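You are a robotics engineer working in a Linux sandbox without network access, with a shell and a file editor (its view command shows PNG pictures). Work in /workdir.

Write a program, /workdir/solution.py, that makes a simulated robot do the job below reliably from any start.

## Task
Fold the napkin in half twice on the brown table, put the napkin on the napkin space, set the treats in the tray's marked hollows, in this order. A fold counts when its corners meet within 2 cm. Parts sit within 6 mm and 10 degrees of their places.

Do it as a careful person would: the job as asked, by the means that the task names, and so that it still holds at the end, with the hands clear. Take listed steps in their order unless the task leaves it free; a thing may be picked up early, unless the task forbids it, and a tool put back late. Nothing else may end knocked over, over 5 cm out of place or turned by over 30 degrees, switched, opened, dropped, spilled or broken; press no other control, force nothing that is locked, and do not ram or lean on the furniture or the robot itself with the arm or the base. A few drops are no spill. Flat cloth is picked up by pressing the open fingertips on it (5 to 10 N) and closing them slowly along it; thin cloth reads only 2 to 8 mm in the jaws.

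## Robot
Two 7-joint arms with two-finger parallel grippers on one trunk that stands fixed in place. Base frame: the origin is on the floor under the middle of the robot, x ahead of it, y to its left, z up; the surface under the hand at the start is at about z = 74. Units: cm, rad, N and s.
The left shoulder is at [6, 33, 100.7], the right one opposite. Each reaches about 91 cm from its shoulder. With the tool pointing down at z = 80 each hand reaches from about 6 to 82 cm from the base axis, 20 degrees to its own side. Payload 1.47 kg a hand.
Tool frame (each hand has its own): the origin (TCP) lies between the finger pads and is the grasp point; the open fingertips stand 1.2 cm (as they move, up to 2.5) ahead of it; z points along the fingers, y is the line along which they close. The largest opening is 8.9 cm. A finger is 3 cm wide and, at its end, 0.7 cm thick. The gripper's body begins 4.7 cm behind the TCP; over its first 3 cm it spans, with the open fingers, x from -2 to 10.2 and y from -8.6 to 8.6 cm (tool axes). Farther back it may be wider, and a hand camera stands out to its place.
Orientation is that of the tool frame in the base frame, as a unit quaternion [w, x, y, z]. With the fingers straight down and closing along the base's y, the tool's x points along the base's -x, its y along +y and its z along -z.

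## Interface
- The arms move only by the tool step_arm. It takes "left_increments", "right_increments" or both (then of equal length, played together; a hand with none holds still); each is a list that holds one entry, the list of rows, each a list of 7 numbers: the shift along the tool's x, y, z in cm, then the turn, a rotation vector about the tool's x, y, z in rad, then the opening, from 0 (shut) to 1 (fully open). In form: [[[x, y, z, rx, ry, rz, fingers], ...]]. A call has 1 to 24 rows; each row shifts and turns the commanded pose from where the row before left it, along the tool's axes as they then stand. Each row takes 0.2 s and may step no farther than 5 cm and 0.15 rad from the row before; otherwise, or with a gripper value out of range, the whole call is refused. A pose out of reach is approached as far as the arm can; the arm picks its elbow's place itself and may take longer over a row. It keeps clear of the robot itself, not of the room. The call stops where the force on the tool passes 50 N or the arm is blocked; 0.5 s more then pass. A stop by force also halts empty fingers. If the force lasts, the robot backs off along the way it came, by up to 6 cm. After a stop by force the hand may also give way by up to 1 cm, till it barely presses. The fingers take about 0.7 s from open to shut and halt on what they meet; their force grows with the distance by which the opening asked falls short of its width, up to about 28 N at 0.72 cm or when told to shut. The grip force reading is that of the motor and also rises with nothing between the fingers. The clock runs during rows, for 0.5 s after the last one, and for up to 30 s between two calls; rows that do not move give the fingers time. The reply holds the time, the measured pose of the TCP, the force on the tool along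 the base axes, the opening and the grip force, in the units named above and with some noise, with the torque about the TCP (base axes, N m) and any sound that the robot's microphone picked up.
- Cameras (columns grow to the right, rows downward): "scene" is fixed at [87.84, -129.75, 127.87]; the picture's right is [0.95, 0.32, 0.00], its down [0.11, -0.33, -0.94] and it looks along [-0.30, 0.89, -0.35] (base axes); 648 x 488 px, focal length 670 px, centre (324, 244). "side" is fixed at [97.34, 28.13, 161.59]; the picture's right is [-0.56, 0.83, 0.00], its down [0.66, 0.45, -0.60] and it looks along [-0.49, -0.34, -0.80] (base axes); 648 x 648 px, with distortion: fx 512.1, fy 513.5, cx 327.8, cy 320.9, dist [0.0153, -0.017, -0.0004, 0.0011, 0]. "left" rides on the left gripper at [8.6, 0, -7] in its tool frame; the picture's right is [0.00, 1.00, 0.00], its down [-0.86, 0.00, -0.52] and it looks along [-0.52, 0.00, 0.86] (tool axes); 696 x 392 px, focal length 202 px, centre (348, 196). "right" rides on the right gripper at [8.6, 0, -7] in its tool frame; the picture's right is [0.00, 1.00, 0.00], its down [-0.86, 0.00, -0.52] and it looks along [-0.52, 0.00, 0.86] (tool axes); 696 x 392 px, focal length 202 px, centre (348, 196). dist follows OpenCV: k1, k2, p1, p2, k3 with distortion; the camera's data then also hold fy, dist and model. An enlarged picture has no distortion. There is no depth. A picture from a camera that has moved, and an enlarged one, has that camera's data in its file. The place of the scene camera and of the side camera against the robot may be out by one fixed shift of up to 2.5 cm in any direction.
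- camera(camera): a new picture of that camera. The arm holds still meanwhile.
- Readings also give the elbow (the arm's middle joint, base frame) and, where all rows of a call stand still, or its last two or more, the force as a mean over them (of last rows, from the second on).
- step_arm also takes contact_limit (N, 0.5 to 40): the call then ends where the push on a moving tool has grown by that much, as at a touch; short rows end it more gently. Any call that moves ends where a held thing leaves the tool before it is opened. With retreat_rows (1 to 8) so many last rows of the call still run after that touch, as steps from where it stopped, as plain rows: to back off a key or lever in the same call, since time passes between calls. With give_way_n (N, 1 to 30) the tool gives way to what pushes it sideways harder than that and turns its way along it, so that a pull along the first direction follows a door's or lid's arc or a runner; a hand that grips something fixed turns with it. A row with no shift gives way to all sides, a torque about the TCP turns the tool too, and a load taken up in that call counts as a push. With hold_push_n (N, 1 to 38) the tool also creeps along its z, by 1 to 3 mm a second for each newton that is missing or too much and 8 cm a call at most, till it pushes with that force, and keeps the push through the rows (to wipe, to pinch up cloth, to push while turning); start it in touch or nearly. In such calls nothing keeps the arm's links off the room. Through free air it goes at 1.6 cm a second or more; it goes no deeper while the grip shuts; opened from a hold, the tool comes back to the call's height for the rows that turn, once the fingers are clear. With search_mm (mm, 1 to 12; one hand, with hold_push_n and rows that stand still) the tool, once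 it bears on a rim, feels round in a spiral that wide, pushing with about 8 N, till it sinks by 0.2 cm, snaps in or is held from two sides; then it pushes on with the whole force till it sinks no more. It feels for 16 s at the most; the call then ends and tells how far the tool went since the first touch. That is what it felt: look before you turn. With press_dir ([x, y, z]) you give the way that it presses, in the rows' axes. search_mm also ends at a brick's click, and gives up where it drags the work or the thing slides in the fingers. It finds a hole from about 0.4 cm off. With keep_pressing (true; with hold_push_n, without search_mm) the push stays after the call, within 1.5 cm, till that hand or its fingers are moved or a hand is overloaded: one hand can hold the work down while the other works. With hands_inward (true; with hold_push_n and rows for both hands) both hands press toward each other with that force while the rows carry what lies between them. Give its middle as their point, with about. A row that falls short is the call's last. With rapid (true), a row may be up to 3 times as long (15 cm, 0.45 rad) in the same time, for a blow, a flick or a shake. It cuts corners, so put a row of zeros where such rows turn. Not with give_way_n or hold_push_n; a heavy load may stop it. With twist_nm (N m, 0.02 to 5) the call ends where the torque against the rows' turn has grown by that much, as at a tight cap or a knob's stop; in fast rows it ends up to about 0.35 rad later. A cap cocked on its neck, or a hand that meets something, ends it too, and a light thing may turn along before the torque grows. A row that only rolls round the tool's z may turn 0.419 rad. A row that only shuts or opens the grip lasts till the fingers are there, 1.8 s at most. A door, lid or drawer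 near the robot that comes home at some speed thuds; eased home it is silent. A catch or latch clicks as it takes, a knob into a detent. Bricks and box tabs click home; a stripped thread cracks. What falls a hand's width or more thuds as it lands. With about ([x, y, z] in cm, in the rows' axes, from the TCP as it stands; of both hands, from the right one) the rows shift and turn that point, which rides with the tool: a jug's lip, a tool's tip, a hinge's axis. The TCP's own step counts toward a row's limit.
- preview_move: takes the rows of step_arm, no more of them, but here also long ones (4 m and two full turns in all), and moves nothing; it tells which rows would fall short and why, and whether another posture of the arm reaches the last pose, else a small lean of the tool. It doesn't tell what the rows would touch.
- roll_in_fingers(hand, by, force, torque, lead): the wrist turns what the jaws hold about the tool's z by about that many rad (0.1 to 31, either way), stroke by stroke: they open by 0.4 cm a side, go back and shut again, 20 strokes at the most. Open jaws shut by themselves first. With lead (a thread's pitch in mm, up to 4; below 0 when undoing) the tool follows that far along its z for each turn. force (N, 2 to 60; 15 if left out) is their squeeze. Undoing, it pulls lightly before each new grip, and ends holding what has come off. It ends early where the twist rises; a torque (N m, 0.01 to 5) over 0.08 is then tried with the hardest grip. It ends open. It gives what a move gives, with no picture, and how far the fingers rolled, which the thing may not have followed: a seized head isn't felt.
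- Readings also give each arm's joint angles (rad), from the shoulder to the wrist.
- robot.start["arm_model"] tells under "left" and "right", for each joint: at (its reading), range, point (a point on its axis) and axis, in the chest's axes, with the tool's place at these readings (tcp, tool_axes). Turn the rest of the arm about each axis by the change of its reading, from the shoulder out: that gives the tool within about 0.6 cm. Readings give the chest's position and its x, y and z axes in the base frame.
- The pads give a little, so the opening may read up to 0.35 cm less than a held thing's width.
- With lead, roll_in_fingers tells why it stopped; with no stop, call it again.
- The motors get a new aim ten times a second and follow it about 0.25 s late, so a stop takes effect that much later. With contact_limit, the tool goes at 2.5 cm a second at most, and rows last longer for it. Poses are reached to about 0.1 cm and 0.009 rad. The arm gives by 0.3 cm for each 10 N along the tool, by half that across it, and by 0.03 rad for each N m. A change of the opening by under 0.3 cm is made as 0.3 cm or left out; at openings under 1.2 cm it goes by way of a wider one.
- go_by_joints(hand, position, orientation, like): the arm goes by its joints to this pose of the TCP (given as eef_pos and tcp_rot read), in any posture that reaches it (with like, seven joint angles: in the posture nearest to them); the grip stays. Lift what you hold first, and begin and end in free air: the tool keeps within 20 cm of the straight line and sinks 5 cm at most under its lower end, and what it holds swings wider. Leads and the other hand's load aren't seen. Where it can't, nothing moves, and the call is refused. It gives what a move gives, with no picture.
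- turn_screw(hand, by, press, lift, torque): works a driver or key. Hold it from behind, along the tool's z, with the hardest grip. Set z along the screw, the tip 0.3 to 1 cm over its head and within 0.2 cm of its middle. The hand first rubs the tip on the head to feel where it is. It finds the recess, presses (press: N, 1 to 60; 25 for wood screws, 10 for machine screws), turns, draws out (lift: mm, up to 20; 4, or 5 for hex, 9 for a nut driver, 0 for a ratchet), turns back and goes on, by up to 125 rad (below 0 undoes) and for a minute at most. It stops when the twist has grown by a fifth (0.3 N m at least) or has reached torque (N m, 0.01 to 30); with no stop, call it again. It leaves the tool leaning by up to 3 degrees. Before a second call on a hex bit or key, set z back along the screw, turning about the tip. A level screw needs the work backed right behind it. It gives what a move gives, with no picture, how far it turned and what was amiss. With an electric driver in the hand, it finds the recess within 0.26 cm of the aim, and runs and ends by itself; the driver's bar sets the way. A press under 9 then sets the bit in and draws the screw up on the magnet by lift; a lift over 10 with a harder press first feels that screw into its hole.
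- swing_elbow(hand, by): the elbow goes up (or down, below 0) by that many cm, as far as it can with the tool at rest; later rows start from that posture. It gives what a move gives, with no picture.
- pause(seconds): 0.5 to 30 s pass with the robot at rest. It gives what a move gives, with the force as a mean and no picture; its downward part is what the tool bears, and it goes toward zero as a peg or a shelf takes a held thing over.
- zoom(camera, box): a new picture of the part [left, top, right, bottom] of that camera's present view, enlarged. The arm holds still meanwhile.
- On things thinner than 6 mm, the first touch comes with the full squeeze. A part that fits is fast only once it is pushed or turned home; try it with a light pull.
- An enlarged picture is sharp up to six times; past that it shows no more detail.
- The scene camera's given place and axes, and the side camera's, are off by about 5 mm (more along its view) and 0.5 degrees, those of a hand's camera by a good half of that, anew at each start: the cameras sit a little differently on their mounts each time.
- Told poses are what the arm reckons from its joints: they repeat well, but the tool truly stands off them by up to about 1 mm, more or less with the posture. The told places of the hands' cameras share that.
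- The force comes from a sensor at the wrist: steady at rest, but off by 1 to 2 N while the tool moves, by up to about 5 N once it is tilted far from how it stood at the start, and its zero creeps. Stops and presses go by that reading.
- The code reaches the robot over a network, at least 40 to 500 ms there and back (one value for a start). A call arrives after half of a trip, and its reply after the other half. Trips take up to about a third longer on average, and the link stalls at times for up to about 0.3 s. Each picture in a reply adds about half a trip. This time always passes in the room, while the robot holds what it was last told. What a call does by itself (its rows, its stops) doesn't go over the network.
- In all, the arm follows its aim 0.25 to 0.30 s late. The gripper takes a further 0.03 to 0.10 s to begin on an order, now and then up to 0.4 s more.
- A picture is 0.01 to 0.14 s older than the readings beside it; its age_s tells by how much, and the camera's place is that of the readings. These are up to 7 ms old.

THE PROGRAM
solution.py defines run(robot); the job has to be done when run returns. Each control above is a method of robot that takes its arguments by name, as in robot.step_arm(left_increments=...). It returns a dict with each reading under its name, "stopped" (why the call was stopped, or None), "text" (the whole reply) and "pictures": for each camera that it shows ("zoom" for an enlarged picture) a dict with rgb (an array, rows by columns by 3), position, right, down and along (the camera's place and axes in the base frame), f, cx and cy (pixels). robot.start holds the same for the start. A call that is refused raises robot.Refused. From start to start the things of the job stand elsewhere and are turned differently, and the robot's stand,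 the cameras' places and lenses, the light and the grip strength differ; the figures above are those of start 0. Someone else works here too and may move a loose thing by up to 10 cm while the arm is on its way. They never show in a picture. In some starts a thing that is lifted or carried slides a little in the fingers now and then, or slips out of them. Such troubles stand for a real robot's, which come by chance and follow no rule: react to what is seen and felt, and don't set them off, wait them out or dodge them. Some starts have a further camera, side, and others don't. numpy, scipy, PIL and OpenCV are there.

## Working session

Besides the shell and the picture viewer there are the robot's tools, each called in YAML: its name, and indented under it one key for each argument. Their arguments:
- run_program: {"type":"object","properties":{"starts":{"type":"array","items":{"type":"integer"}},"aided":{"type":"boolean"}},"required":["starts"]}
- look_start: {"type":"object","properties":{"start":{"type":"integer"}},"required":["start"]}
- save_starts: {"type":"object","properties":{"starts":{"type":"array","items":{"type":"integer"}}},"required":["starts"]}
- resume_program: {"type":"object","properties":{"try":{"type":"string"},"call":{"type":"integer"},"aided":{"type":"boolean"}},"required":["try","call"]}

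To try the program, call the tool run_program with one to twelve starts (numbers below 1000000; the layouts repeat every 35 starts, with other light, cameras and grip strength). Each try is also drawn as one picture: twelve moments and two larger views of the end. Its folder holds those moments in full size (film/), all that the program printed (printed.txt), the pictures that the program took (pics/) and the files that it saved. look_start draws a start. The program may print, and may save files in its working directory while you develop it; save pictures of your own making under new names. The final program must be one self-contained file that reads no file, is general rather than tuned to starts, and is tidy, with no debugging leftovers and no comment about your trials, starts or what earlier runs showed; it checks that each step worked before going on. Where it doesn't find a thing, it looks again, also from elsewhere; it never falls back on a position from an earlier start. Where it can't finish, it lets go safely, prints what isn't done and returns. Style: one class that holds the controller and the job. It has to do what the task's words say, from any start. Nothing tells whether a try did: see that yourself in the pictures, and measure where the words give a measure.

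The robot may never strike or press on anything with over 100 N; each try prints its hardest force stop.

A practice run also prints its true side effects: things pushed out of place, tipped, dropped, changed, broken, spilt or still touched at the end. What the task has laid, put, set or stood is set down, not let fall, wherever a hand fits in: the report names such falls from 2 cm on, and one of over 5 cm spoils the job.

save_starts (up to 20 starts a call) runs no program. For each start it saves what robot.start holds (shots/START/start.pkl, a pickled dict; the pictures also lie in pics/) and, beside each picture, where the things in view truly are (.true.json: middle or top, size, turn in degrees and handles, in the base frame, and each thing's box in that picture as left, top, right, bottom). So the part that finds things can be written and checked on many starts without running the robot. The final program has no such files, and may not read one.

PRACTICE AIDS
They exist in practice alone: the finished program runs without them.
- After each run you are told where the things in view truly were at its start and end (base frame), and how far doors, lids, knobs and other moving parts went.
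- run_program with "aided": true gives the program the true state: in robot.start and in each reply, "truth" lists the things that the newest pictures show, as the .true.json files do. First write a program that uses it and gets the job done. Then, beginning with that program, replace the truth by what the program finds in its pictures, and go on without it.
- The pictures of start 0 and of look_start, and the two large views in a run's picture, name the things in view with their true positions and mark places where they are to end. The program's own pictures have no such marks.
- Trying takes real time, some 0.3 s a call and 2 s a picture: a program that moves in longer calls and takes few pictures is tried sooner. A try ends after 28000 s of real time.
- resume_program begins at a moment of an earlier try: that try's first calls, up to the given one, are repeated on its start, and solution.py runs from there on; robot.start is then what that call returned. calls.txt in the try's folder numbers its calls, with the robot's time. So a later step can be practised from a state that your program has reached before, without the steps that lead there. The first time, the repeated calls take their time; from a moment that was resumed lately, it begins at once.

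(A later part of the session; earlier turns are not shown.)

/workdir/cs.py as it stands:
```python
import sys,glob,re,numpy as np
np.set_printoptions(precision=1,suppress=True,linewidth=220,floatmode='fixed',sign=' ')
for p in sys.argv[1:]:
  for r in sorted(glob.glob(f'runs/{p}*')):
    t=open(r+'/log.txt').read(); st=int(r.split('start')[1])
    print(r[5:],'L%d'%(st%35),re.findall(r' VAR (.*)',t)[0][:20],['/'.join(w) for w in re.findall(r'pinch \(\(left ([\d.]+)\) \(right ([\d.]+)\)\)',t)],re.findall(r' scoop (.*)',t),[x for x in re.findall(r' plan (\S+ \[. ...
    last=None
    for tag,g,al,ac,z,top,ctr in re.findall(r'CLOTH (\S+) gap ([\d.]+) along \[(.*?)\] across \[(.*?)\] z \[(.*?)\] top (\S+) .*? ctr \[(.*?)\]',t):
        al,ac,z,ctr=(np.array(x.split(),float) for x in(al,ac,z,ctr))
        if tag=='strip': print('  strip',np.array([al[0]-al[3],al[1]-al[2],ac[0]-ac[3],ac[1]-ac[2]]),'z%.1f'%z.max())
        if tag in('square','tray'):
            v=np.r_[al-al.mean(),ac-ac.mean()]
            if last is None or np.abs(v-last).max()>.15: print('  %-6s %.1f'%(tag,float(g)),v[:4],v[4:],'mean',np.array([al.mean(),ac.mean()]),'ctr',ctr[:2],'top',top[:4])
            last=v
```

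```bash
cd /workdir; python cs.py 067; cat src/a_head.py
```

```text
067_start2660 L0 scoop ['0.15/0.15', '0.24/0.20'] ['0.20'] [] 0 1
  strip [ 0.5 -0.1  0.1  0.2] z75.2
  square 1.5 [ 0.2 -0.3  0.1 -0.1] [-0.1  0.1  0.1 -0.2] mean [-7.5  8.1] ctr [-0.7  0.7] top 76.3
  tray   1.3 [ 0.6 -0.2 -0.5  0.0] [ 0.2  0.2 -0.5  0.0] mean [-7.8  7.8] ctr [-1.0  0.7] top 76.3
  tray   1.4 [ 0.6 -0.3 -0.4  0.0] [ 0.4  0.1 -0.6  0.2] mean [-7.9  7.4] ctr [-0.9  0.7] top 76.4
067_start2664 L4 scoop ['0.15/0.15', '0.33/0.24'] ['0.21'] [] 0 2
  strip [-0.1  0.1 -0.1  0.3] z74.1
  square 1.7 [-0.5 -0.7  0.5  0.7] [-0.2 -0.6  0.4  0.3] mean [-8.3  7.7] ctr [-1.0  0.4] top 76.9
  tray   1.7 [-0.5 -0.6  0.2  0.9] [-0.0 -0.3  0.1  0.3] mean [-8.6  7.6] ctr [-1.3  0.7] top 77.8
067_start2669 L9 scoop ['0.16/0.16', '0.24/0.24'] ['0.20'] [] 0 1
  strip [ 0.2 -0.2 -0.1  0.2] z74.1
  square 1.0 [-0.3  0.4  0.2 -0.2] [-0.1  0.2  0.2 -0.2] mean [-7.5  8.0] ctr [-0.5  0.6] top 76.2
  tray   1.8 [-0.3  0.4 -0.7  0.5] [ 0.1 -0.0 -0.5  0.6] mean [-8.3  7.3] ctr [-1.1  0.7] top 76.7
067_start2675 L15 scoop ['0.17/0.17', '0.31/0.25'] [] [] 0 1
  strip [ 0.1 -0.1 -0.3  0.0] z74.2
  square 0.6 [-0.3  0.0  0.2  0.0] [-0.1 -0.3  0.2  0.2] mean [-7.8  7.7] ctr [-0.6  0.3] top 76.2
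067_start2681 L21 scoop ['0.21/0.21', '0.25/0.32'] ['0.25'] ['3.92 [ 52.9   26.91 114.48  18.97]'] 0 2
  strip [ 0.0 -0.3 -0.4  0.3] z74.1
  square 0.7 [-0.2 -0.2  0.4  0.1] [ 0.0 -0.3  0.0  0.3] mean [-7.8  7.5] ctr [-0.3  0.6] top 76.2
067_start2682 L22 scoop ['0.17/0.17', '0.23/0.21'] ['0.27'] ['1.41 [ 46.35  31.25 121.15  20.31]'] 0 1
  strip [ 0.2  0.0 -0.1 -0.2] z74.1
  square 0.8 [ 0.0 -0.1  0.2 -0.2] [ 0.5 -0.1 -0.3 -0.2] mean [-7.8  8.1] ctr [-0.6  0.8] top 77.2
  tray   0.8 [-0.2  0.1  0.3 -0.3] [ 0.4  0.0 -0.3 -0.1] mean [-7.7  8.2] ctr [-0.6  1.1] top 77.0
067_start2698 L3 nip ['0.16/0.16', '0.28/0.20'] ['0.20 nip'] [] 0 2
  strip [ 0.2  0.3  0.4  0.1] z74.5
  square 1.2 [-0.2 -0.5  0.7 -0.1] [ 0.2  0.2  0.1 -0.5] mean [-7.6  8.2] ctr [-0.6  1.1] top 78.4
  tray   1.9 [-0.2 -0.5  0.1  0.4] [ 0.8 -0.2 -1.2  0.6] mean [-8.4  6.7] ctr [-0.9  1.0] top 77.6
  tray   1.8 [-0.2 -0.3  0.2  0.3] [ 0.7 -0.0 -1.1  0.5] mean [-8.2  7.1] ctr [-1.0  1.0] top 77.0
067_start2704 L9 nip ['0.16/0.16', '0.32/0.20'] ['0.24 nip'] [] 0 1
  strip [ 0.0 -0.1 -0.1  0.1] z74.1
  square 1.6 [-0.5  0.3  0.6 -0.3] [-0.0  0.3  0.5 -0.7] mean [-7.5  8.3] ctr [-0.5  0.9] top 77.1
  tray   0.8 [-0.3  0.2 -0.0  0.2] [ 0.2  0.2 -0.0 -0.3] mean [-8.2  7.8] ctr [-1.2  0.9] top 77.5
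067_start2708 L13 nip ['0.15/0.15', '0.25/0.25'] ['0.20 nip'] [] 0 1
  strip [-0.1  0.0 -0.2  0.0] z74.2
  square 0.5 [-0.2  0.2  0.2 -0.1] [ 0.1  0.0  0.1 -0.2] mean [-7.9  8.2] ctr [-0.7  0.9] top 76.0
  tray   1.2 [-0.2  0.5 -0.5  0.1] [ 0.6  0.4 -0.3 -0.6] mean [-5.3  8.7] ctr [ 0.8  1.2] top 77.5
067_start2710 L15 nip ['0.16/0.16', '0.32/0.28'] [] [] 0 1
  strip [ 0.1  0.0 -0.4  0.2] z74.2
  square 1.2 [-0.4 -0.3  0.6  0.1] [-0.0 -0.1 -0.2  0.3] mean [-7.7  7.8] ctr [-0.3  0.8] top 77.1
  square 1.1 [-0.4 -0.3  0.7 -0.1] [ 0.0 -0.1 -0.3  0.3] mean [-8.6  7.9] ctr [-3.7  0.8] top 78.5
067_start2714 L19 nip ['0.15/0.15', '0.23/0.23'] ['0.23 nip'] [] 1 0
  strip [-0.3 -0.4 -0.5  0.3] z74.1
  square 0.7 [-0.3 -0.1  0.1  0.1] [ 0.0 -0.4  0.1  0.3] mean [-8.0  7.5] ctr [-0.6  0.4] top 76.8
  square 1.0 [-0.3 -0.2  0.0  0.4] [ 0.0 -0.4  0.0  0.4] mean [-8.1  7.6] ctr [-0.8  0.4] top 76.2
  tray   1.6 [-0.1 -0.2 -0.5  0.8] [-0.0 -0.5 -0.1  0.7] mean [-8.4  7.3] ctr [-1.2  0.3] top 77.1
067_start2715 L20 nip ['0.16/0.16', '0.29/0.19'] ['0.24 nip'] [] 0 1
  strip [ 0.2  0.0 -0.1  0.1] z74.1
  square 1.0 [ 0.1 -0.4  0.5 -0.1] [ 0.2 -0.2  0.1 -0.2] mean [-8.0  8.0] ctr [-0.6  0.9] top 77.6
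  tray   0.8 [ 0.0 -0.5  0.2  0.3] [ 0.3 -0.1 -0.2  0.1] mean [-7.9  7.6] ctr [-1.2  1.1] top 77.3
"""Fold a napkin twice, lay it on its space in the tray, then set the treats in their hollows."""
import functools
import itertools
from collections import namedtuple

import cv2
import numpy as np
from scipy import ndimage, optimize
from scipy.spatial.transform import Rotation

HANDS = ('left', 'right')
UP = np.array([0., 0., 1.])
TABLE = 74.0
FULL_OPENING = 8.89
CAMERA_IN_TOOL = np.array([8.6, 0., -7.])
CLEAR_RAY = np.array([-0.24, 0., 0.97])  # middle of the view that the fingers leave free (tool axes)
REST_POSTURE = np.array([0., 0., 0., 2., 0., 1., 0.])
EASY_REACH = 83  # from a shoulder along the table
HANDY = np.array([42., 12.])  # where both hands work with ease
MOUNT_ERROR = np.array([0.25, 0.25, 0.3, 0.005, 0.005, 0.005])  # usual shift and turn of a hand camera

NAPKIN, PITCH, BAND = 32.0, 6.4, 1.8  # side, and spacing and width of its green bands


class Failed(Exception):
    """A step could not be done."""


def heading(degrees):
    return np.array([np.cos(np.radians(degrees)), np.sin(np.radians(degrees)), 0.])


def bearing(v):
    return np.degrees(np.arctan2(v[1], v[0]))


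def wrap(degrees, period=360.):
    return (degrees + period / 2) % period - period / 2


def tilt(direction):
    return np.degrees(np.arccos(np.clip(direction[2], -1, 1)))


def at(point, z):
    return np.array([point[0], point[1], z], float)


def apart(a, b):
    return np.hypot(a[0] - b[0], a[1] - b[1])


def turn(axis, degrees):
    return Rotation.from_rotvec(np.asarray(axis) * np.radians(degrees)).as_matrix()


def leaning(toward, degrees):
    """Rotation that tips the hand's body toward a bearing."""
    return turn(heading(toward + 90), degrees)


def pointing_down(camera_side):
    """Tool axes with the fingers straight down and the camera on the given bearing."""
    return np.stack([heading(camera_side), heading(camera_side - 90), -UP], axis=1)


def lean_of(axes):
    """Degrees by which a hand's body leans away from its camera's side."""
    return np.degrees(np.arctan2(axes[2, 0], -axes[2, 2]))


def tip_ahead(opening):
    """How far the fingertips stand ahead of the TCP."""
    return np.interp(opening, [0, 3, 4.5, 6, 7, 8, 8.9], [2.5, 2.47, 2.36, 2.15, 1.9, 1.6, 1.2])


def redness(rgb):
    return (rgb[..., 0] - rgb[..., 1]) / (rgb[..., 0] + rgb[..., 1] + 20)


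def plaid(along, across):
    """The napkin's redness at these distances from a crossing of its bands."""
    band = [np.clip(0.5 + 5 * (BAND / 2 - np.abs(wrap(d, PITCH))), 0, 1) for d in (along[:, None], across[None, :])]
    return (0.6 - np.maximum(*band)).astype(np.float32)


def best_match(image, template):
    """Correlation of the template's best fit and the (row, column) of its middle there."""
    scores = cv2.matchTemplate(np.nan_to_num(image, nan=0.15), template, cv2.TM_CCOEFF_NORMED)
    row, column = np.unravel_index(scores.argmax(), scores.shape)
    scores = np.pad(scores, 1, mode='reflect')
    lines = scores[row:row + 3, column + 1], scores[row + 1, column:column + 3]
    fraction = [0.5 * (a - c) / min(a - 2 * b + c, -1e-6) for a, b, c in lines]
    return scores.max(), np.array([row, column]) + fraction + (np.array(template.shape) - 1) / 2


def place_of(places, index):
    return places[0, 0] + index[0] * (places[1, 0] - places[0, 0]) + index[1] * (places[0, 1] - places[0, 0])


def brightness(rgb):
    return np.log(rgb[..., 1] + rgb[..., 2] + 40)


def yellowness(rgb):
    return 1.5 * np.log(rgb[..., 0] + rgb[..., 1] + 40)


def warmth(rgb):
    return np.log(np.maximum(rgb[..., 0] - rgb[..., 2], 0) + 40)


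def depth_of_colour(rgb):
    return 2 * np.log((rgb[..., 0] + 20) / (rgb[..., 1] + rgb[..., 2] + 40))


def ring(radius, sign=1, centre=(0, 0)):
    """Outline rows (x, y, nx, ny); the normals point inward for sign 1."""
    out = np.array([heading(a)[:2] for a in np.arange(0, 360, 10)])
    return np.c_[centre + radius * out, -sign * out]


def polygon(corners, sign=1):
    """Outline rows of a counter-clockwise polygon."""
    rows = []
    for a, b in zip(np.array(corners, float), np.roll(corners, -1, axis=0)):
        length = np.linalg.norm(b - a)
        normal = sign * np.array([a[1] - b[1], b[0] - a[0]]) / length
        count = int(np.ceil(length / 0.6))
        rows += [np.r_[a + (b - a) * (n + 0.5) / count, normal] for n in range(count)]
    return np.array(rows)


def rectangle(length, width, sign=1, centre=(0, 0)):
    return polygon(np.array([(-1, -1), (1, -1), (1, 1), (-1, 1)]) * [length / 2, width / 2] + centre, sign)


def mirrored(side):
    """Outline rows of a shape that is the same on both sides of its axis."""
    return polygon([(x, -y) for x, y in side] + side[::-1])


def placed(local, centre, angle):
    """Points given along and to the left of a bearing, in the base frame."""
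    local = np.asarray(local, float)
    return centre + local[..., :1] * heading(angle) + local[..., 1:2] * heading(angle + 90)


def outside(points, centre, angle, size):
    """How far points lie outside a rectangle; below zero within it."""
    local = (points - centre) @ np.c_[heading(angle), heading(angle + 90)]
    return (np.abs(local) - np.divide(size, 2)).max(-1)


# How the hands hold a crease.
#   half: half their spacing; splay: how far each leans outward; skew: how far the jaws are turned off the crease
#   back_to_back: whether their cameras face away from each other
#   length: cloth that hangs from the fingertips; tilt: their lean as it touches down
#   drag, tail: how far it is drawn along while and after it is lowered
Hold = namedtuple('Hold', 'half splay back_to_back skew length tilt drag tail', defaults=[0] * 5)
CARRYING = Hold(0, {'right': 0}, True)
SCOOP_LEAN = 40
BITE = np.array([4.8, 3.0])  # where the folded napkin is taken hold of
BULK = np.array([-0.7, 0.7])  # the folded napkin's middle, from that of its top layer's pattern
RUN_UP = 21  # how far before the tray it is lined up

# How a fold is made.
#   size, result: the napkin before and after; offsets: of each pinch from its even place
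#   marks: the crossing by each pinch, and how far that may shift the pinch along the crease
#   opening, rate: from where and by how much a row the jaws close; least: what they read with all layers in them
#   direction, lean: how it is best laid down; behind: where its middle then lies from the fingertips
#   quarter: the turn from there to its new bearing
Fold = namedtuple('Fold', 'hold size result offsets marks opening rate least direction lean behind quarter')
OPEN, STRIP, SQUARE = (NAPKIN, NAPKIN), (NAPKIN, NAPKIN / 2), (NAPKIN / 2, NAPKIN / 2)
FIRST_FOLD = Fold(Hold(14.0, {'left': 0, 'right': 0}, False, skew=-5.5, length=13.7, tilt=15, drag=2.0, tail=0.7),
                  OPEN, STRIP, offsets={'left': (-0.08, 0), 'right': (-0.17, 0)},
                  marks={'left': (-12.8, 0.7), 'right': (12.8, 0.7)},
                  opening=4.6, rate=0.575, least=0.08, direction=110, lean=35, behind=5.3, quarter=90)
SECOND_FOLD = Fold(Hold(5.7, {'left': 12, 'right': 12}, True, skew=0, length=12.0, tilt=25, drag=3.5, tail=3.0),
                   STRIP, SQUARE, offsets={'left': (-0.2, 0.3), 'right': (-0.2, -0.6)},
                   marks={'left': (-1.6, 0), 'right': (4.8, 0.7)},
                   opening=8.0, rate=0.42, least=0.18, direction=200, lean=26, behind=3.35, quarter=0)


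def on_crease(hold, middle, toward, lean=0., opening=None):
    """Waypoint with the shut fingertips on a crease that is to be laid down toward a bearing."""
    waypoint = {}
    for hand, splay in hold.splay.items():
        side = toward + (90 if hand == 'right' else -90)
        axes = leaning(toward, lean) @ leaning(side, splay) @ pointing_down(hold.skew + (side if hold.back_to_back else toward - 90))
        tip = middle + hold.half * heading(side) + 1.5 * np.sin(np.radians(splay)) * UP
        waypoint[hand] = tip - tip_ahead(0) * axes[:, 2], axes, opening
    return waypoint


def laying(hold, start, toward, end, direction, lean):
    """Two lists of (fingertips, bearing, lean): cloth is lifted at start and carried hanging, then laid flat up to end."""
    forward, run = heading(direction), hold.length + hold.drag
    touch = end - (run + hold.tail) * forward
    hanging = touch - 1.5 * forward + (hold.length + 2) * UP
    carried = [(at(start + share * (hanging - start), hanging[2]), toward + share * (direction - toward),
                hold.tilt * share ** 2) for share in np.linspace(0, 1, 9)] + [(hanging, direction, hold.tilt)]
    sinking = [(touch + run * (1 - (1 - share) ** 1.4) * forward + np.interp(share, (0, 1), (hold.length - 0.3, 1.5)) * UP,
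                direction, np.interp(share, (0.3, 0.9), (hold.tilt, lean))) for share in np.linspace(0, 1, 9)]
    return carried, sinking + [(end + z * UP, direction, lean) for z in (1.5, 1 + lean / 150)]


def leaving(tip, toward, lean):
    """(fingertips, bearing, lean, opening) by which a crease that has been laid down is let go."""
    steps = [(tip, toward, lean, opening) for opening in np.interp(range(4), (0, 2), (1.3, 4 - lean / 16))]
    return steps + [(tip + ahead * heading(toward) + rise * UP, toward, lean * (rise < 5), None)
                    for ahead, rise in ((2, 1.8), (2 + lean / 25, 3.7), (3 + lean / 25, 12))]


def scooping(bite, toward, ahead, opening, rise=0.):
    """Waypoint with the lower fingertip just off the table, this far ahead of where it is to take hold."""
    axes = on_crease(CARRYING, bite, toward, SCOOP_LEAN)['right'][1]
    lower = leaning(toward, SCOOP_LEAN) @ heading(toward)
    lip = at(bite + ahead * heading(toward), TABLE + 0.08 - 0.7 * lower[2] + rise)
    return {'right': (lip - lower * opening / 2 - axes[:, 2] * tip_ahead(opening), axes, opening)}


def drawing(start, toward, end, direction):
    """(fingertips, bearing, lean) by which scooped cloth is drawn low along the table and over the tray's rim."""
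    length, steps = apart(start, end), []
    for rest in np.linspace(length - 0.3, 0, 16):
        height = np.interp(rest, (0, 2, 9, length - 9, length - 3), (2.3, 2.6, 3.5, 3.5, 1.5))
        steps.append((at(end + (start - end) * rest / length, TABLE + height),
                      direction + (toward - direction) * rest / length, np.interp(rest, (5, 13), (28, SCOOP_LEAN))))
    return steps + [(at(end, TABLE + 2), direction, 28)]


# outline, level: what is seen from above and how high it lies; bulge: how round it is there; turns: bearings to try
# tint: green's share between blue and red; squeeze: opening asked of the jaws; grip: height of the fingertips
Treat = namedtuple('Treat', 'outline level bulge turns features least tint width squeeze height grip hollow')
CARROT = mirrored([(-5.8, 0.9), (-4.6, 1.26), (1.2, 1.15), (4.95, 0.85), (5.9, 0.28)])
BOTTLE = mirrored([(-5.35, 2.4), (1.0, 2.4), (3.3, 1.5), (4.4, 1.5)])
FALLEN = 'fallen milk'
PIE = np.r_[ring(2.13, -1), polygon([heading(36 * n)[:2] * (0.95 if n % 2 else 2.0) for n in range(10)])]
TREATS = {
    'carrot': Treat(CARROT, 1.1, 1.1, range(0, 360, 6), [warmth], 0.78, (0.2, 0.6), 2.3, 1.5, 2.5, 0.2, (4.43, 0.)),
    'pie': Treat(PIE, 2.7, 0, range(0, 72, 9), [brightness], 0.45, None, 5.4, 4.9, 2.9, 1.25, (9.62, -4.5)),
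    'apple': Treat(ring(2.65), 2.6, 2.8, [0], [redness, depth_of_colour], 0.5, (-0.6, 0.18), 5.5, 4.0, 4.8, 1.3, (17.03, -4.5)),
    'orange': Treat(ring(2.8), 2.2, 2.2, [0], [warmth, depth_of_colour, yellowness], 0.55, (0.2, 0.8), 5.5, 3.8, 4.4, 1.25, (17.03, 6.2)),
    'milk': Treat(ring(1.62), 10.2, 0, [0], [redness, depth_of_colour], 0.6, (-0.6, 0.18), 4.8, 4.0, 10.4, 4.0, (9.62, 6.2)),
    FALLEN: Treat(BOTTLE, 2.4, 2.0, range(0, 360, 6), [brightness], 0.7, None, 4.8, 4.0, 4.8, 0.4, (9.62, 6.2)),
}
WANTED, LONG = [name for name in TREATS if name != FALLEN], ('carrot', FALLEN)
STEMS = {'apple': 2.5, 'orange': 2.2}  # how far the dark stalk or calyx lies from the fruit's middle
ASKEW = 12  # degrees by which a stem may seem to lean
DIRECTIONS = np.array([turn(UP, 137.508 * n) @ [np.sqrt(1 - z * z), 0, z] for n, z in enumerate(np.linspace(1, -1, 3000))])
TRAY_TOP, TRAY_FLOOR, TRAY_SIZE = TABLE + 1.8, TABLE + 0.8, (41.3, 23.0)
NAPKIN_SPACE, SPACE_SIDE = (-9.15, 0.), 20.85
TRAY_FRAME = np.r_[rectangle(*TRAY_SIZE), rectangle(SPACE_SIDE, SPACE_SIDE, -1, NAPKIN_SPACE),
                   rectangle(3.2, 14, -1, TREATS['carrot'].hollow)]
HOLLOWS = {name: ring(radius, -1, TREATS[name].hollow)
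           for name, radius in (('pie', 2.6), ('apple', 2.4), ('orange', 2.4), ('milk', 2.55))}


def in_hand_boxes(opening):
    """The room that a hand takes, as (lowest, highest) corners in the tool's axes."""
    return np.array([((-1.5, -opening / 2 - 1.0, -1), (1.5, opening / 2 + 1.0, 2.5)),
                     ((-2, -opening / 2 - 2.5, -4), (2, opening / 2 + 2.5, -1)),
                     ((-2, -8.6, -11), (2, 8.6, -4)),
                     ((2, -3, -13), (10.5, 3, -4.7)),
                     ((-4.5, -6.5, -26), (4.5, 6.5, -7.7))])


def surface(name, centre, angle):
    """Points on the sides and top of a treat whose outline lies at this place."""
    treat = TREATS[name]
    shape = treat.outline if name in LONG else ring(treat.width / 2)
    sections = [(1, treat.level), (0.6, treat.height)]
    if name == 'milk':
        sections = [(1, 2), (1, 4), (1, 6), (0.8, 8), (0.7, treat.height)]
    return np.concatenate([placed(size * shape[::2, :2], centre + (z - treat.level) * UP, angle)
                           for size, z in sections])


def holding(name, centre, floor, side, lean, roll=0.):
    """Pose of the hand round a treat that stands on a floor, with the camera on the given side."""
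    treat = TREATS[name]
    axes = turn(heading(side), roll) @ leaning(side + 180, lean) @ pointing_down(side)
    lowest = np.abs(axes[2]) @ [1.3, treat.width / 2 + 0.5, tip_ahead(treat.width)]
    contact = at(centre, floor + min(treat.level, treat.grip + 1.5))
    return contact + axes[:, 2] * (floor + treat.grip + lowest - contact[2]) / axes[2, 2], axes


def clearance(position, axes, opening, obstacles):
    local = ((obstacles - position) @ axes)[:, None]
    low, high = in_hand_boxes(opening).transpose(1, 0, 2)
    return np.linalg.norm(np.maximum(np.maximum(low - local, local - high), 0), axis=2).min(initial=99)
```

```bash
cd /workdir; cat src/b_motion.py src/c_camera.py src/d_napkin_vision.py
```

```text
class TreatTrayJob:
    def __init__(self, robot):
        self.robot = robot
        self.now = robot.start
        self.chest = np.array(robot.start['chest position'], float)
        self.opening = {h: min(FULL_OPENING, robot.start[h + '_grip_width']) for h in HANDS}
        self.mount = {h: np.zeros(6) for h in HANDS}
        self.tray = None  # middle, bearing
        self.napkin = None  # middle, bearing, size; its creases lie ahead and to the right
        self.bounds = None  # lowest and highest corner of the area that is known to be table
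        self.treats, self.seated = {}, set()

    # ---------------------------------------------------------------- arms

    def call(self, control, **arguments):
        reply = getattr(self.robot, control)(**arguments)
        if 'left_eef_pos' in reply:
            self.now = reply
        return reply

    def pose(self, hand):
        w, x, y, z = self.now[hand + '_tcp_rot']
        return np.array(self.now[hand + '_eef_pos'], float), Rotation.from_quat([x, y, z, w]).as_matrix()

    def width(self, hand):
        return self.now[hand + '_grip_width']

    def shoulder(self, hand):
        return self.chest + self.robot.start['arm_model'][hand]['point'][0]

    def outward(self, hand, point):
        return bearing(point - self.shoulder(hand))

    def spare_reach(self, hand, position, axes):
        """Length left in the arm at this pose, below zero when it is out of reach."""
        span = position - 24.7 * axes[:, 2] - self.shoulder(hand)
        along = span @ axes[:, 2]
        return 64.9 - np.hypot(along, np.sqrt(span @ span - along ** 2) - 7.6)

    def strain(self, hand, position, axes):
        """By how much a pose is too far from the shoulder, or too near to it or to the rest of the robot."""
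        wrist, spare = position - 24.7 * axes[:, 2], self.spare_reach(hand, position, axes)
        other = apart(wrist, self.shoulder(HANDS[hand == 'left']))
        return max(1 - spare, (spare - 42) / 2, (22 - other) / 4,
                   (self.chest[0] + 17 - wrist[0]) / 4 * (abs(wrist[1]) < 33), 0)

    def posture(self, hand, position, axes):
        """Joint angles for a pose, with the elbow up and the wrist far from its limits."""
        model = self.robot.start['arm_model'][hand]
        points, directions = np.array(model['point']) + self.chest, np.array(model['axis'], float)
        low, high = np.array(model['range']).T
        angles = REST_POSTURE.copy()
        for step in range(80):
            rotation, shift, joints = np.eye(3), np.zeros(3), []
            for point, axis, change in zip(points, directions, angles - model['at']):
                joints.append((rotation @ point + shift, rotation @ axis))
                local = turn(axis, np.degrees(change))
                shift, rotation = shift + rotation @ (point - local @ point), rotation @ local
            tcp = rotation @ (self.chest + model['tcp']) + shift
            twist = Rotation.from_matrix(axes @ np.array(model['tool_axes']) @ rotation.T).as_rotvec()
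            error = np.r_[(position - tcp) / 30, twist]
            if step >= 40 and np.linalg.norm(error) < 2e-3:
                break
            jacobian = np.array([np.r_[np.cross(a, tcp - p) / 30, a] for p, a in joints]).T
            inverse = jacobian.T @ np.linalg.inv(jacobian @ jacobian.T + 1e-3 * np.eye(6))
            change = inverse @ error
            if step < 40:
                change += 0.3 * (np.eye(7) - inverse @ jacobian) @ (REST_POSTURE - angles)
            angles = np.clip(angles + change / max(1, np.abs(change).max() / 0.4), low + 0.08, high - 0.08)
        return angles

    def follow(self, waypoints, step=4.0, **options):
        """Move through waypoints {hand: (position, axes, opening or None)}; True if the last was reached."""
        last = {h: self.pose(h) for h in waypoints[0]}
        rows = {h: [] for h in last}
        for waypoint in waypoints:
            twists = {h: Rotation.from_matrix(last[h][1].T @ waypoint[h][1]).as_rotvec() for h in last}
            count = int(np.ceil(max(max(np.linalg.norm(waypoint[h][0] - last[h][0]) / step,
                                        np.linalg.norm(twists[h]) / 0.14, 0.5) for h in last)))
            for hand, (position, axes, opening) in waypoint.items():
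                if opening is not None:
                    self.opening[hand] = opening
                shift, frame = (position - last[hand][0]) / count, last[hand][1]
                for _ in range(count):
                    row = np.r_[frame.T @ shift, twists[hand] / count, self.opening[hand] / FULL_OPENING]
                    rows[hand].append(row.tolist())
                    frame = frame @ Rotation.from_rotvec(twists[hand] / count).as_matrix()
                last[hand] = position, axes
        for first in range(0, len(rows[hand]), 24):
            increments = {h + '_increments': [rows[h][first:first + 24]] for h in rows}
            if self.call('step_arm', **increments, **options)['stopped']:
                return False
        return all(self.is_at(h, *last[h]) for h in last)

    def is_at(self, hand, position, axes):
        here, frame = self.pose(hand)
        return np.linalg.norm(here - position) < 0.6 and Rotation.from_matrix(frame.T @ axes).magnitude() < 0.05

    def move(self, hand, position, axes=None, opening=None, **options):
        axes = self.pose(hand)[1] if axes is None else axes
        return self.follow([{hand: (position, axes, opening)}], **options)

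    def set_opening(self, hand, openings):
        position, axes = self.pose(hand)
        self.follow([{hand: (position, axes, opening)} for opening in openings])

    def aloft(self, hand, position, axes):
        """A place above all things on the table, over this one or as near to that as the arm reaches."""
        high = at(position, max(position[2], TABLE + 20))
        return high - 1.2 * max(0, 1 - self.spare_reach(hand, high, axes)) * heading(self.outward(hand, high))

    def travel(self, hand, position, axes, opening=None):
        """Bring an empty hand to a pose in free air, in a good posture."""
        if self.pose(hand)[0][2] < TABLE + 19:
            self.move(hand, self.aloft(hand, *self.pose(hand)))
        high = self.aloft(hand, position, axes)
        x, y, z, w = Rotation.from_matrix(axes).as_quat().tolist()
        try:
            self.call('go_by_joints', hand=hand, position=high.tolist(), orientation=[w, x, y, z],
                      like=self.posture(hand, high, axes).tolist())
        except self.robot.Refused:
            self.move(hand, high, axes)
        if opening is None and self.is_at(hand, position, axes):
            return True
        return self.follow([{hand: (high, axes, opening)}, {hand: (position, axes, None)}])

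    def park(self, hand):
        side = 1 if hand == 'left' else -1
        self.travel(hand, self.shoulder(hand) + [36, 14 * side, 10], pointing_down(20 * side), FULL_OPENING)

    # ------------------------------------------------------------- cameras

    def projection(self, picture, mount=None):
        """3 x 4 camera matrix of a hand's picture, with the camera's mounting error taken out."""
        mount = self.mount[picture['hand']] if mount is None else mount
        told = np.array([picture['right'], picture['down'], picture['along']])
        axes = Rotation.from_rotvec(mount[3:]).as_matrix() @ told
        lens = np.array([[picture['f'], 0, picture['cx'] - 0.5], [0, picture['f'], picture['cy'] - 0.5], [0, 0, 1]])
        return lens @ np.c_[axes, -axes @ (picture['position'] + told.T @ mount[:3])]

    def pixels(self, picture, points, mount=None):
        matrix = self.projection(picture, mount)
        seen = np.asarray(points) @ matrix[:, :3].T + matrix[:, 3]
        return seen[..., :2] / seen[..., 2:]

    def on_plane(self, picture, pixels, z):
        matrix = self.projection(picture)
        inverse = np.linalg.inv(matrix[:, :3])
        eye = -inverse @ matrix[:, 3]
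        pixels = np.asarray(pixels, float)
        rays = np.concatenate([pixels, np.ones_like(pixels[..., :1])], axis=-1) @ inverse.T
        return eye + rays * (z - eye[2]) / rays[..., 2:]

    def shoot(self, hand, target, radius):
        """Enlarged picture of a ball of this radius round the target, from where the hand is."""
        position, axes = self.pose(hand)
        corners = target + radius * np.array([heading(a) for a in range(0, 360, 30)])
        x, y, z = ((corners - position) @ axes - CAMERA_IN_TOOL).T
        depth = np.maximum(0.856 * z - 0.517 * x, 1)
        lens = self.robot.start['pictures'][hand]
        size = np.array(lens['rgb'].shape[1::-1])
        seen = lens['f'] * np.c_[y, -0.856 * x - 0.517 * z] / depth[:, None] + [lens['cx'], lens['cy']]
        low, high = np.clip(seen.min(0), 0, size), np.clip(seen.max(0), 0, size)
        extent = size * np.clip(np.max((high - low) / size), 1 / 6, 1)
        low = np.clip((low + high - extent) / 2, 0, size - extent)
        reply = self.call('zoom', camera=hand, box=np.r_[low, low + extent].round().astype(int).tolist())
        return dict(reply['pictures']['zoom'], hand=hand)

    def viewpoint(self, hand, target, distance, swing=0., slant=0.):
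        """Pose from which the camera sees the target; swing turns the hand, slant leans it aside and out of glare."""
        out = self.outward(hand, target)
        overhead = leaning(out + 90, slant) @ leaning(out + swing + 180, 14) @ pointing_down(out + swing)
        for lean in range(0, 50, 4):
            axes = leaning(out + 180, lean) @ overhead
            position = target - axes @ (distance * CLEAR_RAY + CAMERA_IN_TOOL)
            if self.spare_reach(hand, position, axes) > 2:
                break
        return position, axes

    def look(self, hand, target, radius, distance, swing=0., slant=0.):
        self.travel(hand, *self.viewpoint(hand, target, distance, swing, slant))
        return self.shoot(hand, target, radius)

    def sample(self, picture, points, blur=0.):
        """Colours at a 2-D array of places, smoothed over about blur cm; NaN outside the picture."""
        image = picture['rgb'].astype(np.float32)
        sigma = blur * picture['f'] / np.linalg.norm(points.reshape(-1, 3).mean(0) - picture['position'])
        if sigma > 0.3:
            image = cv2.GaussianBlur(image, (0, 0), sigma)
        return cv2.remap(image, self.pixels(picture, points).astype(np.float32), None, cv2.INTER_LINEAR,
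                         borderValue=(np.nan,) * 3)

    def top_view(self, picture, centre, angle, half, scale):
        """The picture laid flat on the centre's level: rows run along the bearing, columns to its left."""
        along, across = (np.arange(-round(h * scale), round(h * scale) + 1) / scale for h in half)
        places = centre + along[:, None, None] * heading(angle) + across[None, :, None] * heading(angle + 90)
        return self.sample(picture, places, 0.4 / scale), places

    # ------------------------------------------------------ seeing the napkin

    def find_napkin(self, picture, size, near, radius, angles):
        """Middle and bearing of the napkin's top layer of this size, on the level of near, or None."""
        along, across = (np.arange(-side / 2 - 1, side / 2 + 1.1, 0.4) for side in size)
        template = plaid(along - (NAPKIN - size[0]) / 2, across + (NAPKIN - size[1]) / 2)
        template[np.abs(along) > size[0] / 2] = template[:, np.abs(across) > size[1] / 2] = 0.2
        fits = []
        for angle in angles:
            view, places = self.top_view(picture, near, angle, np.divide(size, 2) + 1 + radius, 2.5)
            score, index = best_match(redness(view), template)
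            fits.append((score, place_of(places, index), angle))
        score, middle, angle = max(fits, key=lambda fit: fit[0])
        self.note('napkin', size, score, middle, angle)
        return (middle, angle) if score > 0.5 else None

    def stray_cloth(self, picture, middle, angle, size):
        """Area of the red cloth that shows more than a fold's tolerance outside the top layer."""
        view, places = self.top_view(picture, middle, angle, np.divide(size, 2) + 3, 5)
        red, beyond = redness(view), outside(places, middle, angle, size)
        limit = (np.nanpercentile(red[beyond < 0], 75) + np.nanmedian(red[beyond > 2])) / 2
        return np.sum(red[beyond > 2] > limit) / 25

    def crossing(self, picture, near, angle, slack=1.3):
        """The crossing of two bands that lies near a place, on that place's level, or None."""
        steps = np.arange(-2, 2.01, 0.1)
        view, places = self.top_view(picture, near, angle, (2 + slack,) * 2, 10)
        score, index = best_match(redness(view), plaid(steps, steps))
        found = place_of(places, index)
        whole = not np.isnan(view[tuple(slice(max(0, round(i) - 18), round(i) + 19) for i in index)]).any()
        return found if score > 0.7 and whole and np.abs(index / 10 - 2 - slack).max() < slack - 0.05 else None

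    def calibrate(self, hand, pictures, middle, angle):
        """Find how a hand's camera truly sits on its mount, from several views of the plaid."""
        grid = np.array([middle + PITCH * (i * heading(angle) + k * heading(angle + 90))
                         for i in range(-2, 3) for k in range(-2, 3)])
        sightings = []
        for picture in pictures:
            found = [self.crossing(picture, place, angle) for place in grid]
            seen = [n for n, place in enumerate(found) if place is not None]
            if len(seen) >= 6:
                sightings.append((picture, seen, self.pixels(picture, [found[n] for n in seen])))

        def residuals(values):
            mount, offsets = values[:6] * MOUNT_ERROR, values[6:].reshape(-1, 3)
            parts = [values[:6], (offsets / [20, 20, 0.05]).ravel()]
            for picture, seen, pixels in sightings:
                weight = np.linalg.norm(picture['position'] - middle) / picture['f'] / 0.03
                parts.append((self.pixels(picture, (grid + offsets)[seen], mount) - pixels).ravel() * weight)
            return np.concatenate(parts)

        fit = optimize.least_squares(residuals, np.zeros(6 + grid.size), method='lm')
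        fit = optimize.least_squares(residuals, fit.x, loss='soft_l1', x_scale='jac', max_nfev=30)
        if len(sightings) < 3 or np.median(np.abs(fit.fun)) > 2 or np.abs(fit.x[:6]).max() > 5:
            return False
        self.mount[hand] = fit.x[:6] * MOUNT_ERROR
        return True
```

```bash
cd /workdir; cat src/f_survey.py src/g_cloth.py src/i_job.py
```

```text
    # ---------------------------------------------------------- looking round

    def survey(self):
        """Find the napkin, the tray and the treats, and calibrate both hand cameras on the napkin."""
        self.park('right')
        for x, y in (52, 22), (45, 40), (62, 5), (45, -5):
            left_view = self.look('left', np.array([x, y, TABLE]), 30, 56)
            napkin = self.find_napkin(left_view, OPEN, np.array([x, y, TABLE]), 28, range(135, 225, 2))
            if napkin:
                break
        else:
            raise Failed('I cannot find the napkin')
        for hand in HANDS:
            if hand == 'right':
                self.park('left')
            for attempt in range(3):
                middle, angle = napkin
                sideways = heading(self.outward(hand, middle) + 90)
                views = []
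                for shift, distance, swing in (-7, 42, -90), (0, 30, 0), (7, 42, 90), (-8, 48, 20):
                    self.travel(hand, *self.viewpoint(hand, middle + shift * sideways, distance + 2 * attempt, swing))
                    views.append(self.shoot(hand, middle, 19))
                if self.calibrate(hand, views, middle, angle):
                    break
                view = self.look(hand, middle, 30, 50)
                napkin = self.find_napkin(view, OPEN, middle, 15, range(135, 225, 2)) or napkin
        for x, y in (52, -25), (45, -45), (45, -5), (65, -25):
            right_view = self.look('right', np.array([x, y, TABLE]), 30, 56)
            if self.find_tray(right_view, (x, y), 32):
                break
        else:
            raise Failed('I cannot find the tray')
        self.napkin = *napkin, OPEN
        self.note_treats(right_view, (x + 10, y))
        self.refresh(WANTED)
        things = np.r_[placed(rectangle(*OPEN), *napkin), self.things()]
        self.bounds = things[:, :2].min(0), things[:, :2].max(0)

    def view_tray(self, along=0., distance=44):
        """Look at the tray afresh, aiming this far along it from its middle; gives the picture."""
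        for farther, swing in (0, 0), (10, 40), (14, -40):
            target = placed((along, 0), *self.tray)
            view = self.look('right', target, 0.6 * (distance + farther), distance + farther, swing)
            if self.find_tray(view, self.tray[0], 12 + farther):
                return view
        raise Failed('I cannot find the tray any more')

    def hollow(self, name, z):
        return at(placed(TREATS[name].hollow, *self.tray), z)

    def obstacles(self, but=None):
        return np.concatenate([np.zeros((0, 3))] + [surface(name, *place) for name, place in self.treats.items()
                                                    if name != but])

    def things(self, but=None):
        return np.r_[self.obstacles(but), placed(rectangle(*TRAY_SIZE)[::3], *self.tray)]

    # ---------------------------------------------------------------- napkin

    def see_napkin(self):
        """Look where the napkin lies, and that it lies as neatly as it should; gives its middle and bearing."""
        near, angle, size = self.napkin
        for farther, swing in (0, 0), (10, 40), (16, -40):
            view = self.look('right', near, 0.4 * size[0] + 12 + farther, 0.5 * size[0] + 24 + farther, swing)
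            found = self.find_napkin(view, size, near, 12, angle + np.arange(-30, 31, 2.))
            self.note('stray', found and self.stray_cloth(view, *found, size))
            if found and (size == OPEN or self.stray_cloth(view, *found, size) < 3):
                self.napkin = *found, size
                self.note_treats(view, found[0])
                return found
        raise Failed('I do not see the napkin lie flat with its corners together')

    def hindrance(self, waypoints, patches, things):
        """How badly these poses, and these patches (middle, bearing, size) of cloth, fit the arms and the things."""
        total = sum(max(0, 1.3 - outside(things, *patch).min(initial=99)) for patch in patches)
        for waypoint in waypoints:
            for hand, (position, axes, _) in waypoint.items():
                total += 2 * self.strain(hand, position, axes) + max(0, 2 - clearance(position, axes, 5, things))
        return total

    def plan_fold(self, fold, middle, toward):
        """The (end, direction, lean) that suits this fold and the step after it best."""
        hold, things, (low, high) = fold.hold, self.things(), self.bounds
        size = hold.length + hold.drag + hold.tail + 5, fold.size[1] + 1.5

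        def plan(values):
            return at(values, TABLE), values[2], np.clip(values[3], 0, fold.lean)

        def cost(values):
            end, direction, lean = plan(values)
            steps = sum(laying(hold, middle, toward, end, direction, lean), [])[::2]
            poses = [on_crease(hold, *step) for step in steps + leaving(*steps[-1])[-2:]]
            laid, bed = (end - distance * heading(direction) for distance in (fold.behind, size[0] / 2 - 3))
            rim = placed(rectangle(*size), bed, direction)
            if fold.result == STRIP:
                poses += [on_crease(SECOND_FOLD.hold, laid + z * UP, direction + 90) for z in (0, 14)]
            patches = [(tip, turned, (7, size[1])) for tip, turned, _ in steps[1:4]] + [(bed, direction, size)] * 4
            overhang = max(0, low[0] - rim[:, 0].min(), (rim[:, :2] - high).max())
            unusual = ((direction - fold.direction) / 20) ** 2 + ((values[3] - fold.lean) / 22) ** 2
            return self.hindrance(poses, patches, things) + 4 * overhang + unusual + apart(end, HANDY) / 30

        fits, spread = [], np.r_[np.zeros((1, 4)), np.diag([-6, 8, 12, -8])]
        for place, share in (HANDY, 1), (middle[:2], 0.4):
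            first = np.array([*place, fold.direction, share * fold.lean])
            fits.append(optimize.minimize(cost, first, method='Nelder-Mead',
                                          options=dict(initial_simplex=first + spread, xatol=0.3, fatol=0.03)))
        best = min(fits, key=lambda fit: fit.fun)
        self.note('plan', best.fun, best.x, best.nfev)
        return plan(best.x)

    def reaching(self, hold, *step):
        """Waypoint on a crease, with the right hand leant outward as far as its reach needs."""
        for more in range(0, 15, 2):
            waypoint = on_crease(hold._replace(splay=dict(hold.splay, right=hold.splay['right'] + more)), *step)
            if self.spare_reach('right', *waypoint['right'][:2]) > 0.9:
                break
        return waypoint

    def aim(self, fold):
        """Hover over the fold line and give each hand's pose on it as its own camera sees it, or None."""
        hold, (middle, toward, _) = fold.hold, self.napkin
        hover = self.reaching(hold._replace(half=max(hold.half, 11)), middle + 13 * UP, toward, 0, fold.opening)
        if not all([self.travel(hand, *hover[hand]) for hand in HANDS]):
            return None
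        poses = {}
        for hand in HANDS:
            mark, leeway = placed((0, fold.marks[hand][0]), middle, toward), fold.marks[hand][1]
            view = self.shoot(hand, mark, 18)
            whole, seen = self.find_napkin(view, fold.size, middle, 11, [toward]), self.crossing(view, mark, toward, 2.2)
            self.note('mark', hand, None if seen is None else (seen, seen - mark))
            if seen is None or whole and abs((whole[0] - middle) @ heading(toward)) > 3:
                return None
            along, across = (seen - mark) @ np.c_[heading(toward), heading(toward + 90)]
            offset = np.add(fold.offsets[hand], (along, np.clip(across, -leeway, leeway)))
            poses[hand] = self.reaching(hold, placed(offset, middle, toward), toward)[hand]
        return poses

    def press(self, hands, openings, force=7):
        """Press the fingertips on the cloth while the jaws go through these openings, one a row."""
        self.opening.update(dict.fromkeys(hands, openings[-1]))
        for _ in range(6):
            rows = [[[0] * 6 + [width / FULL_OPENING] for width in openings[:24]]]
            reply = self.call('step_arm', hold_push_n=force, **{hand + '_increments': rows for hand in hands})
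            openings = openings[openings < max(map(self.width, hands))] if reply['stopped'] else openings[24:]
            if not len(openings):
                break

    def rise(self, hands, height):
        self.follow([{hand: (self.pose(hand)[0] + height * UP, self.pose(hand)[1], None) for hand in hands}])

    def pinch(self, fold, poses):
        """Press the open fingertips on the cloth and close them; if one hand misses, both smooth it and try again."""
        sunk = tip_ahead(0) - tip_ahead(fold.opening) - 0.9
        self.follow([{hand: (position + sunk * axes[:, 2] + z * UP, axes, fold.opening)
                      for hand, (position, axes, _) in poses.items()} for z in (5, 0)])
        closing = np.linspace(fold.opening, 0, round(fold.opening / fold.rate) + 1)
        for _ in range(4):
            self.press(HANDS, np.r_[[fold.opening] * 3, closing, 0, 0])
            self.note('pinch', [(hand, self.width(hand)) for hand in poses])
            if all(fold.least <= self.width(hand) < 1 for hand in HANDS):
                return
            self.press(HANDS, np.linspace(1.2, fold.opening, 16))
        raise Failed('I cannot get hold of the napkin')

    def lead(self, hold, steps):
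        """Take held cloth through these steps, going on after a stop for as long as it stays in the jaws."""
        route = [self.reaching(hold, *step) for step in steps]
        for _ in range(3):
            if self.follow(route, step=2.2) or min(self.width(hand) for hand in hold.splay) < 0.05:
                break
            here = self.pose('right')[0]
            route = route[np.argmin([np.linalg.norm(waypoint['right'][0] - here) for waypoint in route]):]

    def lay(self, hold, stages):
        for steps in stages:
            self.lead(hold, steps)
        self.follow([self.reaching(hold, *step) for step in leaving(*stages[-1][-1])])

    def slide(self, spot, line, end, spin=0., opening=8.):
        """Press the open fingertips on the cloth at a spot, along a line, and slide it to end while turning it."""
        height, routes = (tip_ahead(opening) + 0.5) * UP, []
        for hand, flip in itertools.product(HANDS, (90, -90)):
            poses = [(spot + share * (end - spot) + height, pointing_down(line + flip + share * spin))
                     for share in np.linspace(0, 1, 2 + int(abs(spin) / 4))]
            cost = max(abs(wrap(bearing(axes[:, 0]) - self.outward(hand, position))) / 200 + self.strain(hand, position, axes)
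                       + max(0, 1 - clearance(position, axes, opening, self.obstacles())) for position, axes in poses)
            routes.append((cost + 0.4 * (hand == 'left'), hand, poses))
        _, hand, poses = min(routes, key=lambda route: route[0])
        self.note('slide', hand, _, spot, end - spot, spin)
        if hand == 'left':
            self.park('right')
        if self.travel(hand, poses[0][0] + 5 * UP, poses[0][1], opening) and self.move(hand, *poses[0], step=1.5):
            self.follow([{hand: (*pose, None)} for pose in poses[:1] * 3 + poses + poses[-1:]], step=0.8, hold_push_n=3.5)
        self.rise([hand], 5)
        if hand == 'left':
            self.park('left')

    def draw_nearer(self):
        """Pull the open napkin along the table by its nearest corner, if the right hand cannot reach its middle line."""
        middle, toward, _ = self.napkin

        def lack(shift):
            return 1 - self.spare_reach('right', *on_crease(FIRST_FOLD.hold, middle + shift + 13 * UP, toward)['right'][:2])

        def cost(shift):
            overhang = self.bounds[0][0] - placed(rectangle(*OPEN), middle + shift, toward)[:, 0].min()
            crowding = self.hindrance([], [(middle + shift, toward, OPEN)], self.things())
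            return max(0, lack(shift)) + 3 * crowding + max(0, overhang) / 4 + np.linalg.norm(shift) / 5

        if lack(0) > 2.5:
            shift = min((length * heading(toward + 45 + aside) for length in range(2, 20) for aside in range(-25, 26, 5)), key=cost)
            corner = middle + 17 * heading(toward + 45)
            self.slide(corner, bearing(shift) + 90, corner + shift, opening=5)
            self.napkin = middle + shift, toward, OPEN
            self.see_napkin()

    def fold(self, fold):
        """Lift the napkin by its middle line, so that it hangs double, and lay it down again."""
        for _ in range(4):
            if fold.size == OPEN:
                self.make_way()
                self.draw_nearer()
            middle, toward = self.napkin[:2]
            end, direction, lean = self.plan_fold(fold, middle, toward)
            if poses := self.aim(fold):
                self.pinch(fold, poses)
                left, right = (position + tip_ahead(0) * axes[:, 2] for position, axes in map(self.pose, HANDS))
                hold = fold.hold._replace(half=apart(left, right) / 2)
                self.lay(hold, laying(hold, (left + right) / 2, toward, end, direction, lean))
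                self.napkin = end - fold.behind * heading(direction), direction + fold.quarter, fold.result
            self.park('left')
            self.see_napkin()
            if self.napkin[2] == fold.result:
                return
        raise Failed('I cannot see where to take hold of the napkin')

    def lane(self):
        """Place and bearing from which the folded napkin can be drawn straight over the tray's nearer end."""
        way = bearing(self.tray[0] - self.napkin[0]) % 360
        direction = way + wrap(self.tray[1] - way, 180)
        return at(self.tray[0] - (TRAY_SIZE[0] / 2 + RUN_UP) * heading(direction), TABLE), direction

    def make_way(self):
        """Set aside the treats that stand where the folded napkin, or the hand that draws it, has to pass."""
        (place, direction), space = self.lane(), at(placed(NAPKIN_SPACE, *self.tray), TABLE)
        start, angle = self.napkin[:2] if self.napkin[2] == SQUARE else (at(HANDY, TABLE), SECOND_FOLD.direction)
        start = placed(BULK, start, angle)
        patches = [(start + share * (place - start), angle + share * (direction - angle), SQUARE)
                   for share in np.linspace(0.1, 1, 7)]
        patches.append(((place + space) / 2, direction, (apart(place, space) + 16, 17)))
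        bite = placed(BITE - BULK, place, direction)
        poses = [scooping(bite, direction, ahead, 3, min(max(0, ahead - 4), 2))['right'][:2] for ahead in range(0, 36, 3)]

        def blocks(name):
            points = surface(name, *self.treats[name]) if name in self.treats else np.zeros((0, 3))
            return min([outside(points, *patch).min(initial=99) for patch in patches]
                       + [clearance(*pose, 3, points) for pose in poses]) < 1

        for attempt, name in itertools.product(range(4), WANTED):
            if blocks(name):
                self.locate(name)
            if blocks(name):
                self.fetch(name, attempt < 2, avoid=patches + [self.napkin, (at(HANDY, TABLE), 0, (32, 44))])
                self.locate(name)

    def shift_napkin(self, place, direction):
        """Slide the folded napkin to a place and bearing, with one fingertip holding its loose corners together."""
        middle, angle, _ = self.napkin
        spot = np.array([-5.0, 1.2])
        self.slide(placed(spot + BULK, middle, angle), angle + 90, placed(spot, place, direction), direction - angle)
        self.napkin = placed(-BULK, place, direction), direction, SQUARE
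        self.see_napkin()

    def lies_at(self, place, direction, leeway):
        middle, angle, _ = self.napkin
        return apart(placed(BULK, middle, angle), place) < leeway and abs(angle - direction) < 6

    def scoop(self, bite, toward):
        """Slide one finger under the second crease and shut the other on it; True if all layers are in the jaws."""
        pose = functools.partial(scooping, bite, toward)
        if not self.travel('right', *pose(4.2, 4, 12)['right']):
            return False
        self.follow([pose(4.2, 4, rise) for rise in (4, 0)])
        self.follow([pose(0, opening) for opening in (*np.linspace(4, 0, 9), 0, 0)], step=0.7)
        self.note('scoop', self.width('right'))
        if self.width('right') > 0.175:
            return True
        self.follow([pose(0, opening) for opening in (1, 2, 3)] + [pose(5.2, 3, rise) for rise in (0.5, 10)], step=2)
        return False

    def nip(self, bite, toward):
        """Gather a second crease that lies too flat to be scooped, from above; True if all layers are in the jaws."""
        position, axes, _ = on_crease(CARRYING, bite + 0.6 * heading(toward) + 1.2 * UP, toward)['right']
        if self.travel('right', position + 4 * UP, axes, 6) and self.move('right', position, step=1.5):
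            self.press(['right'], np.r_[6, 6, 6, np.linspace(6, 0, 13), 0])
            self.note('scoop', self.width('right'), 'nip')
            if self.width('right') > 0.175:
                return True
            self.set_opening('right', np.linspace(1.2, 4, 5))
        self.rise(['right'], 6)
        return False

    def move_napkin(self):
        """Line the folded napkin up before the tray, draw it onto its space and set it square there."""
        for take_hold in self.scoop, self.nip, self.scoop, self.nip, self.nip:
            self.view_tray()
            self.make_way()
            place, direction = self.lane()
            if not self.lies_at(place, direction, 2.5):
                self.shift_napkin(place, direction)
            bite, toward = placed(BITE, *self.napkin[:2]), self.napkin[1]
            if self.lies_at(place, direction, 2.5) and take_hold(bite, toward):
                break
            self.see_napkin()
        else:
            raise Failed('I cannot get hold of the folded napkin')
        space = at(placed(NAPKIN_SPACE, *self.tray), TRAY_FLOOR + 0.2)
        self.lay(CARRYING, [drawing(bite, toward, placed(BITE - BULK, space, direction), direction)])
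        self.napkin = placed(-BULK, space, direction), direction, SQUARE
        self.see_napkin()
        for _ in range(3):
            self.shift_napkin(space, direction)
            if self.lies_at(space, direction, 0.4):
                break
        if not self.lies_at(space, direction, 2):
            raise Failed('The napkin does not lie on its space')

    # ------------------------------------------------------------------- job

    def withdraw(self, hand):
        """Set down whatever a hand still holds, and take it clear of the table."""
        if 0.05 < self.width(hand) and self.opening[hand] < self.width(hand) and self.now[hand + '_finger_force'] > 1.5:
            self.move(hand, at(self.pose(hand)[0], TABLE + 3), step=0.5, contact_limit=5)
            self.set_opening(hand, np.linspace(self.width(hand), min(self.width(hand) + 3, FULL_OPENING), 5))
        self.park(hand)

    def work(self):
        steps = {'look round': self.survey,
                 'fold the napkin in half': lambda: self.fold(FIRST_FOLD),
                 'fold it in half again': lambda: self.fold(SECOND_FOLD),
                 'put it on the napkin space': self.move_napkin,
                 'set the treats in their hollows': self.set_treats}
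        for number, step in enumerate(steps.values()):
            try:
                step()
            except (Failed, self.robot.Refused) as trouble:
                print(f"{trouble}. Not done: {'; '.join(list(steps)[number:])}.")
                break
        else:
            print('The napkin lies folded on its space and all treats sit in their hollows.')
        for hand in HANDS:
            self.withdraw(hand)

    def note(self, *a):
        pass


def run(robot):
    TreatTrayJob(robot).work()
```

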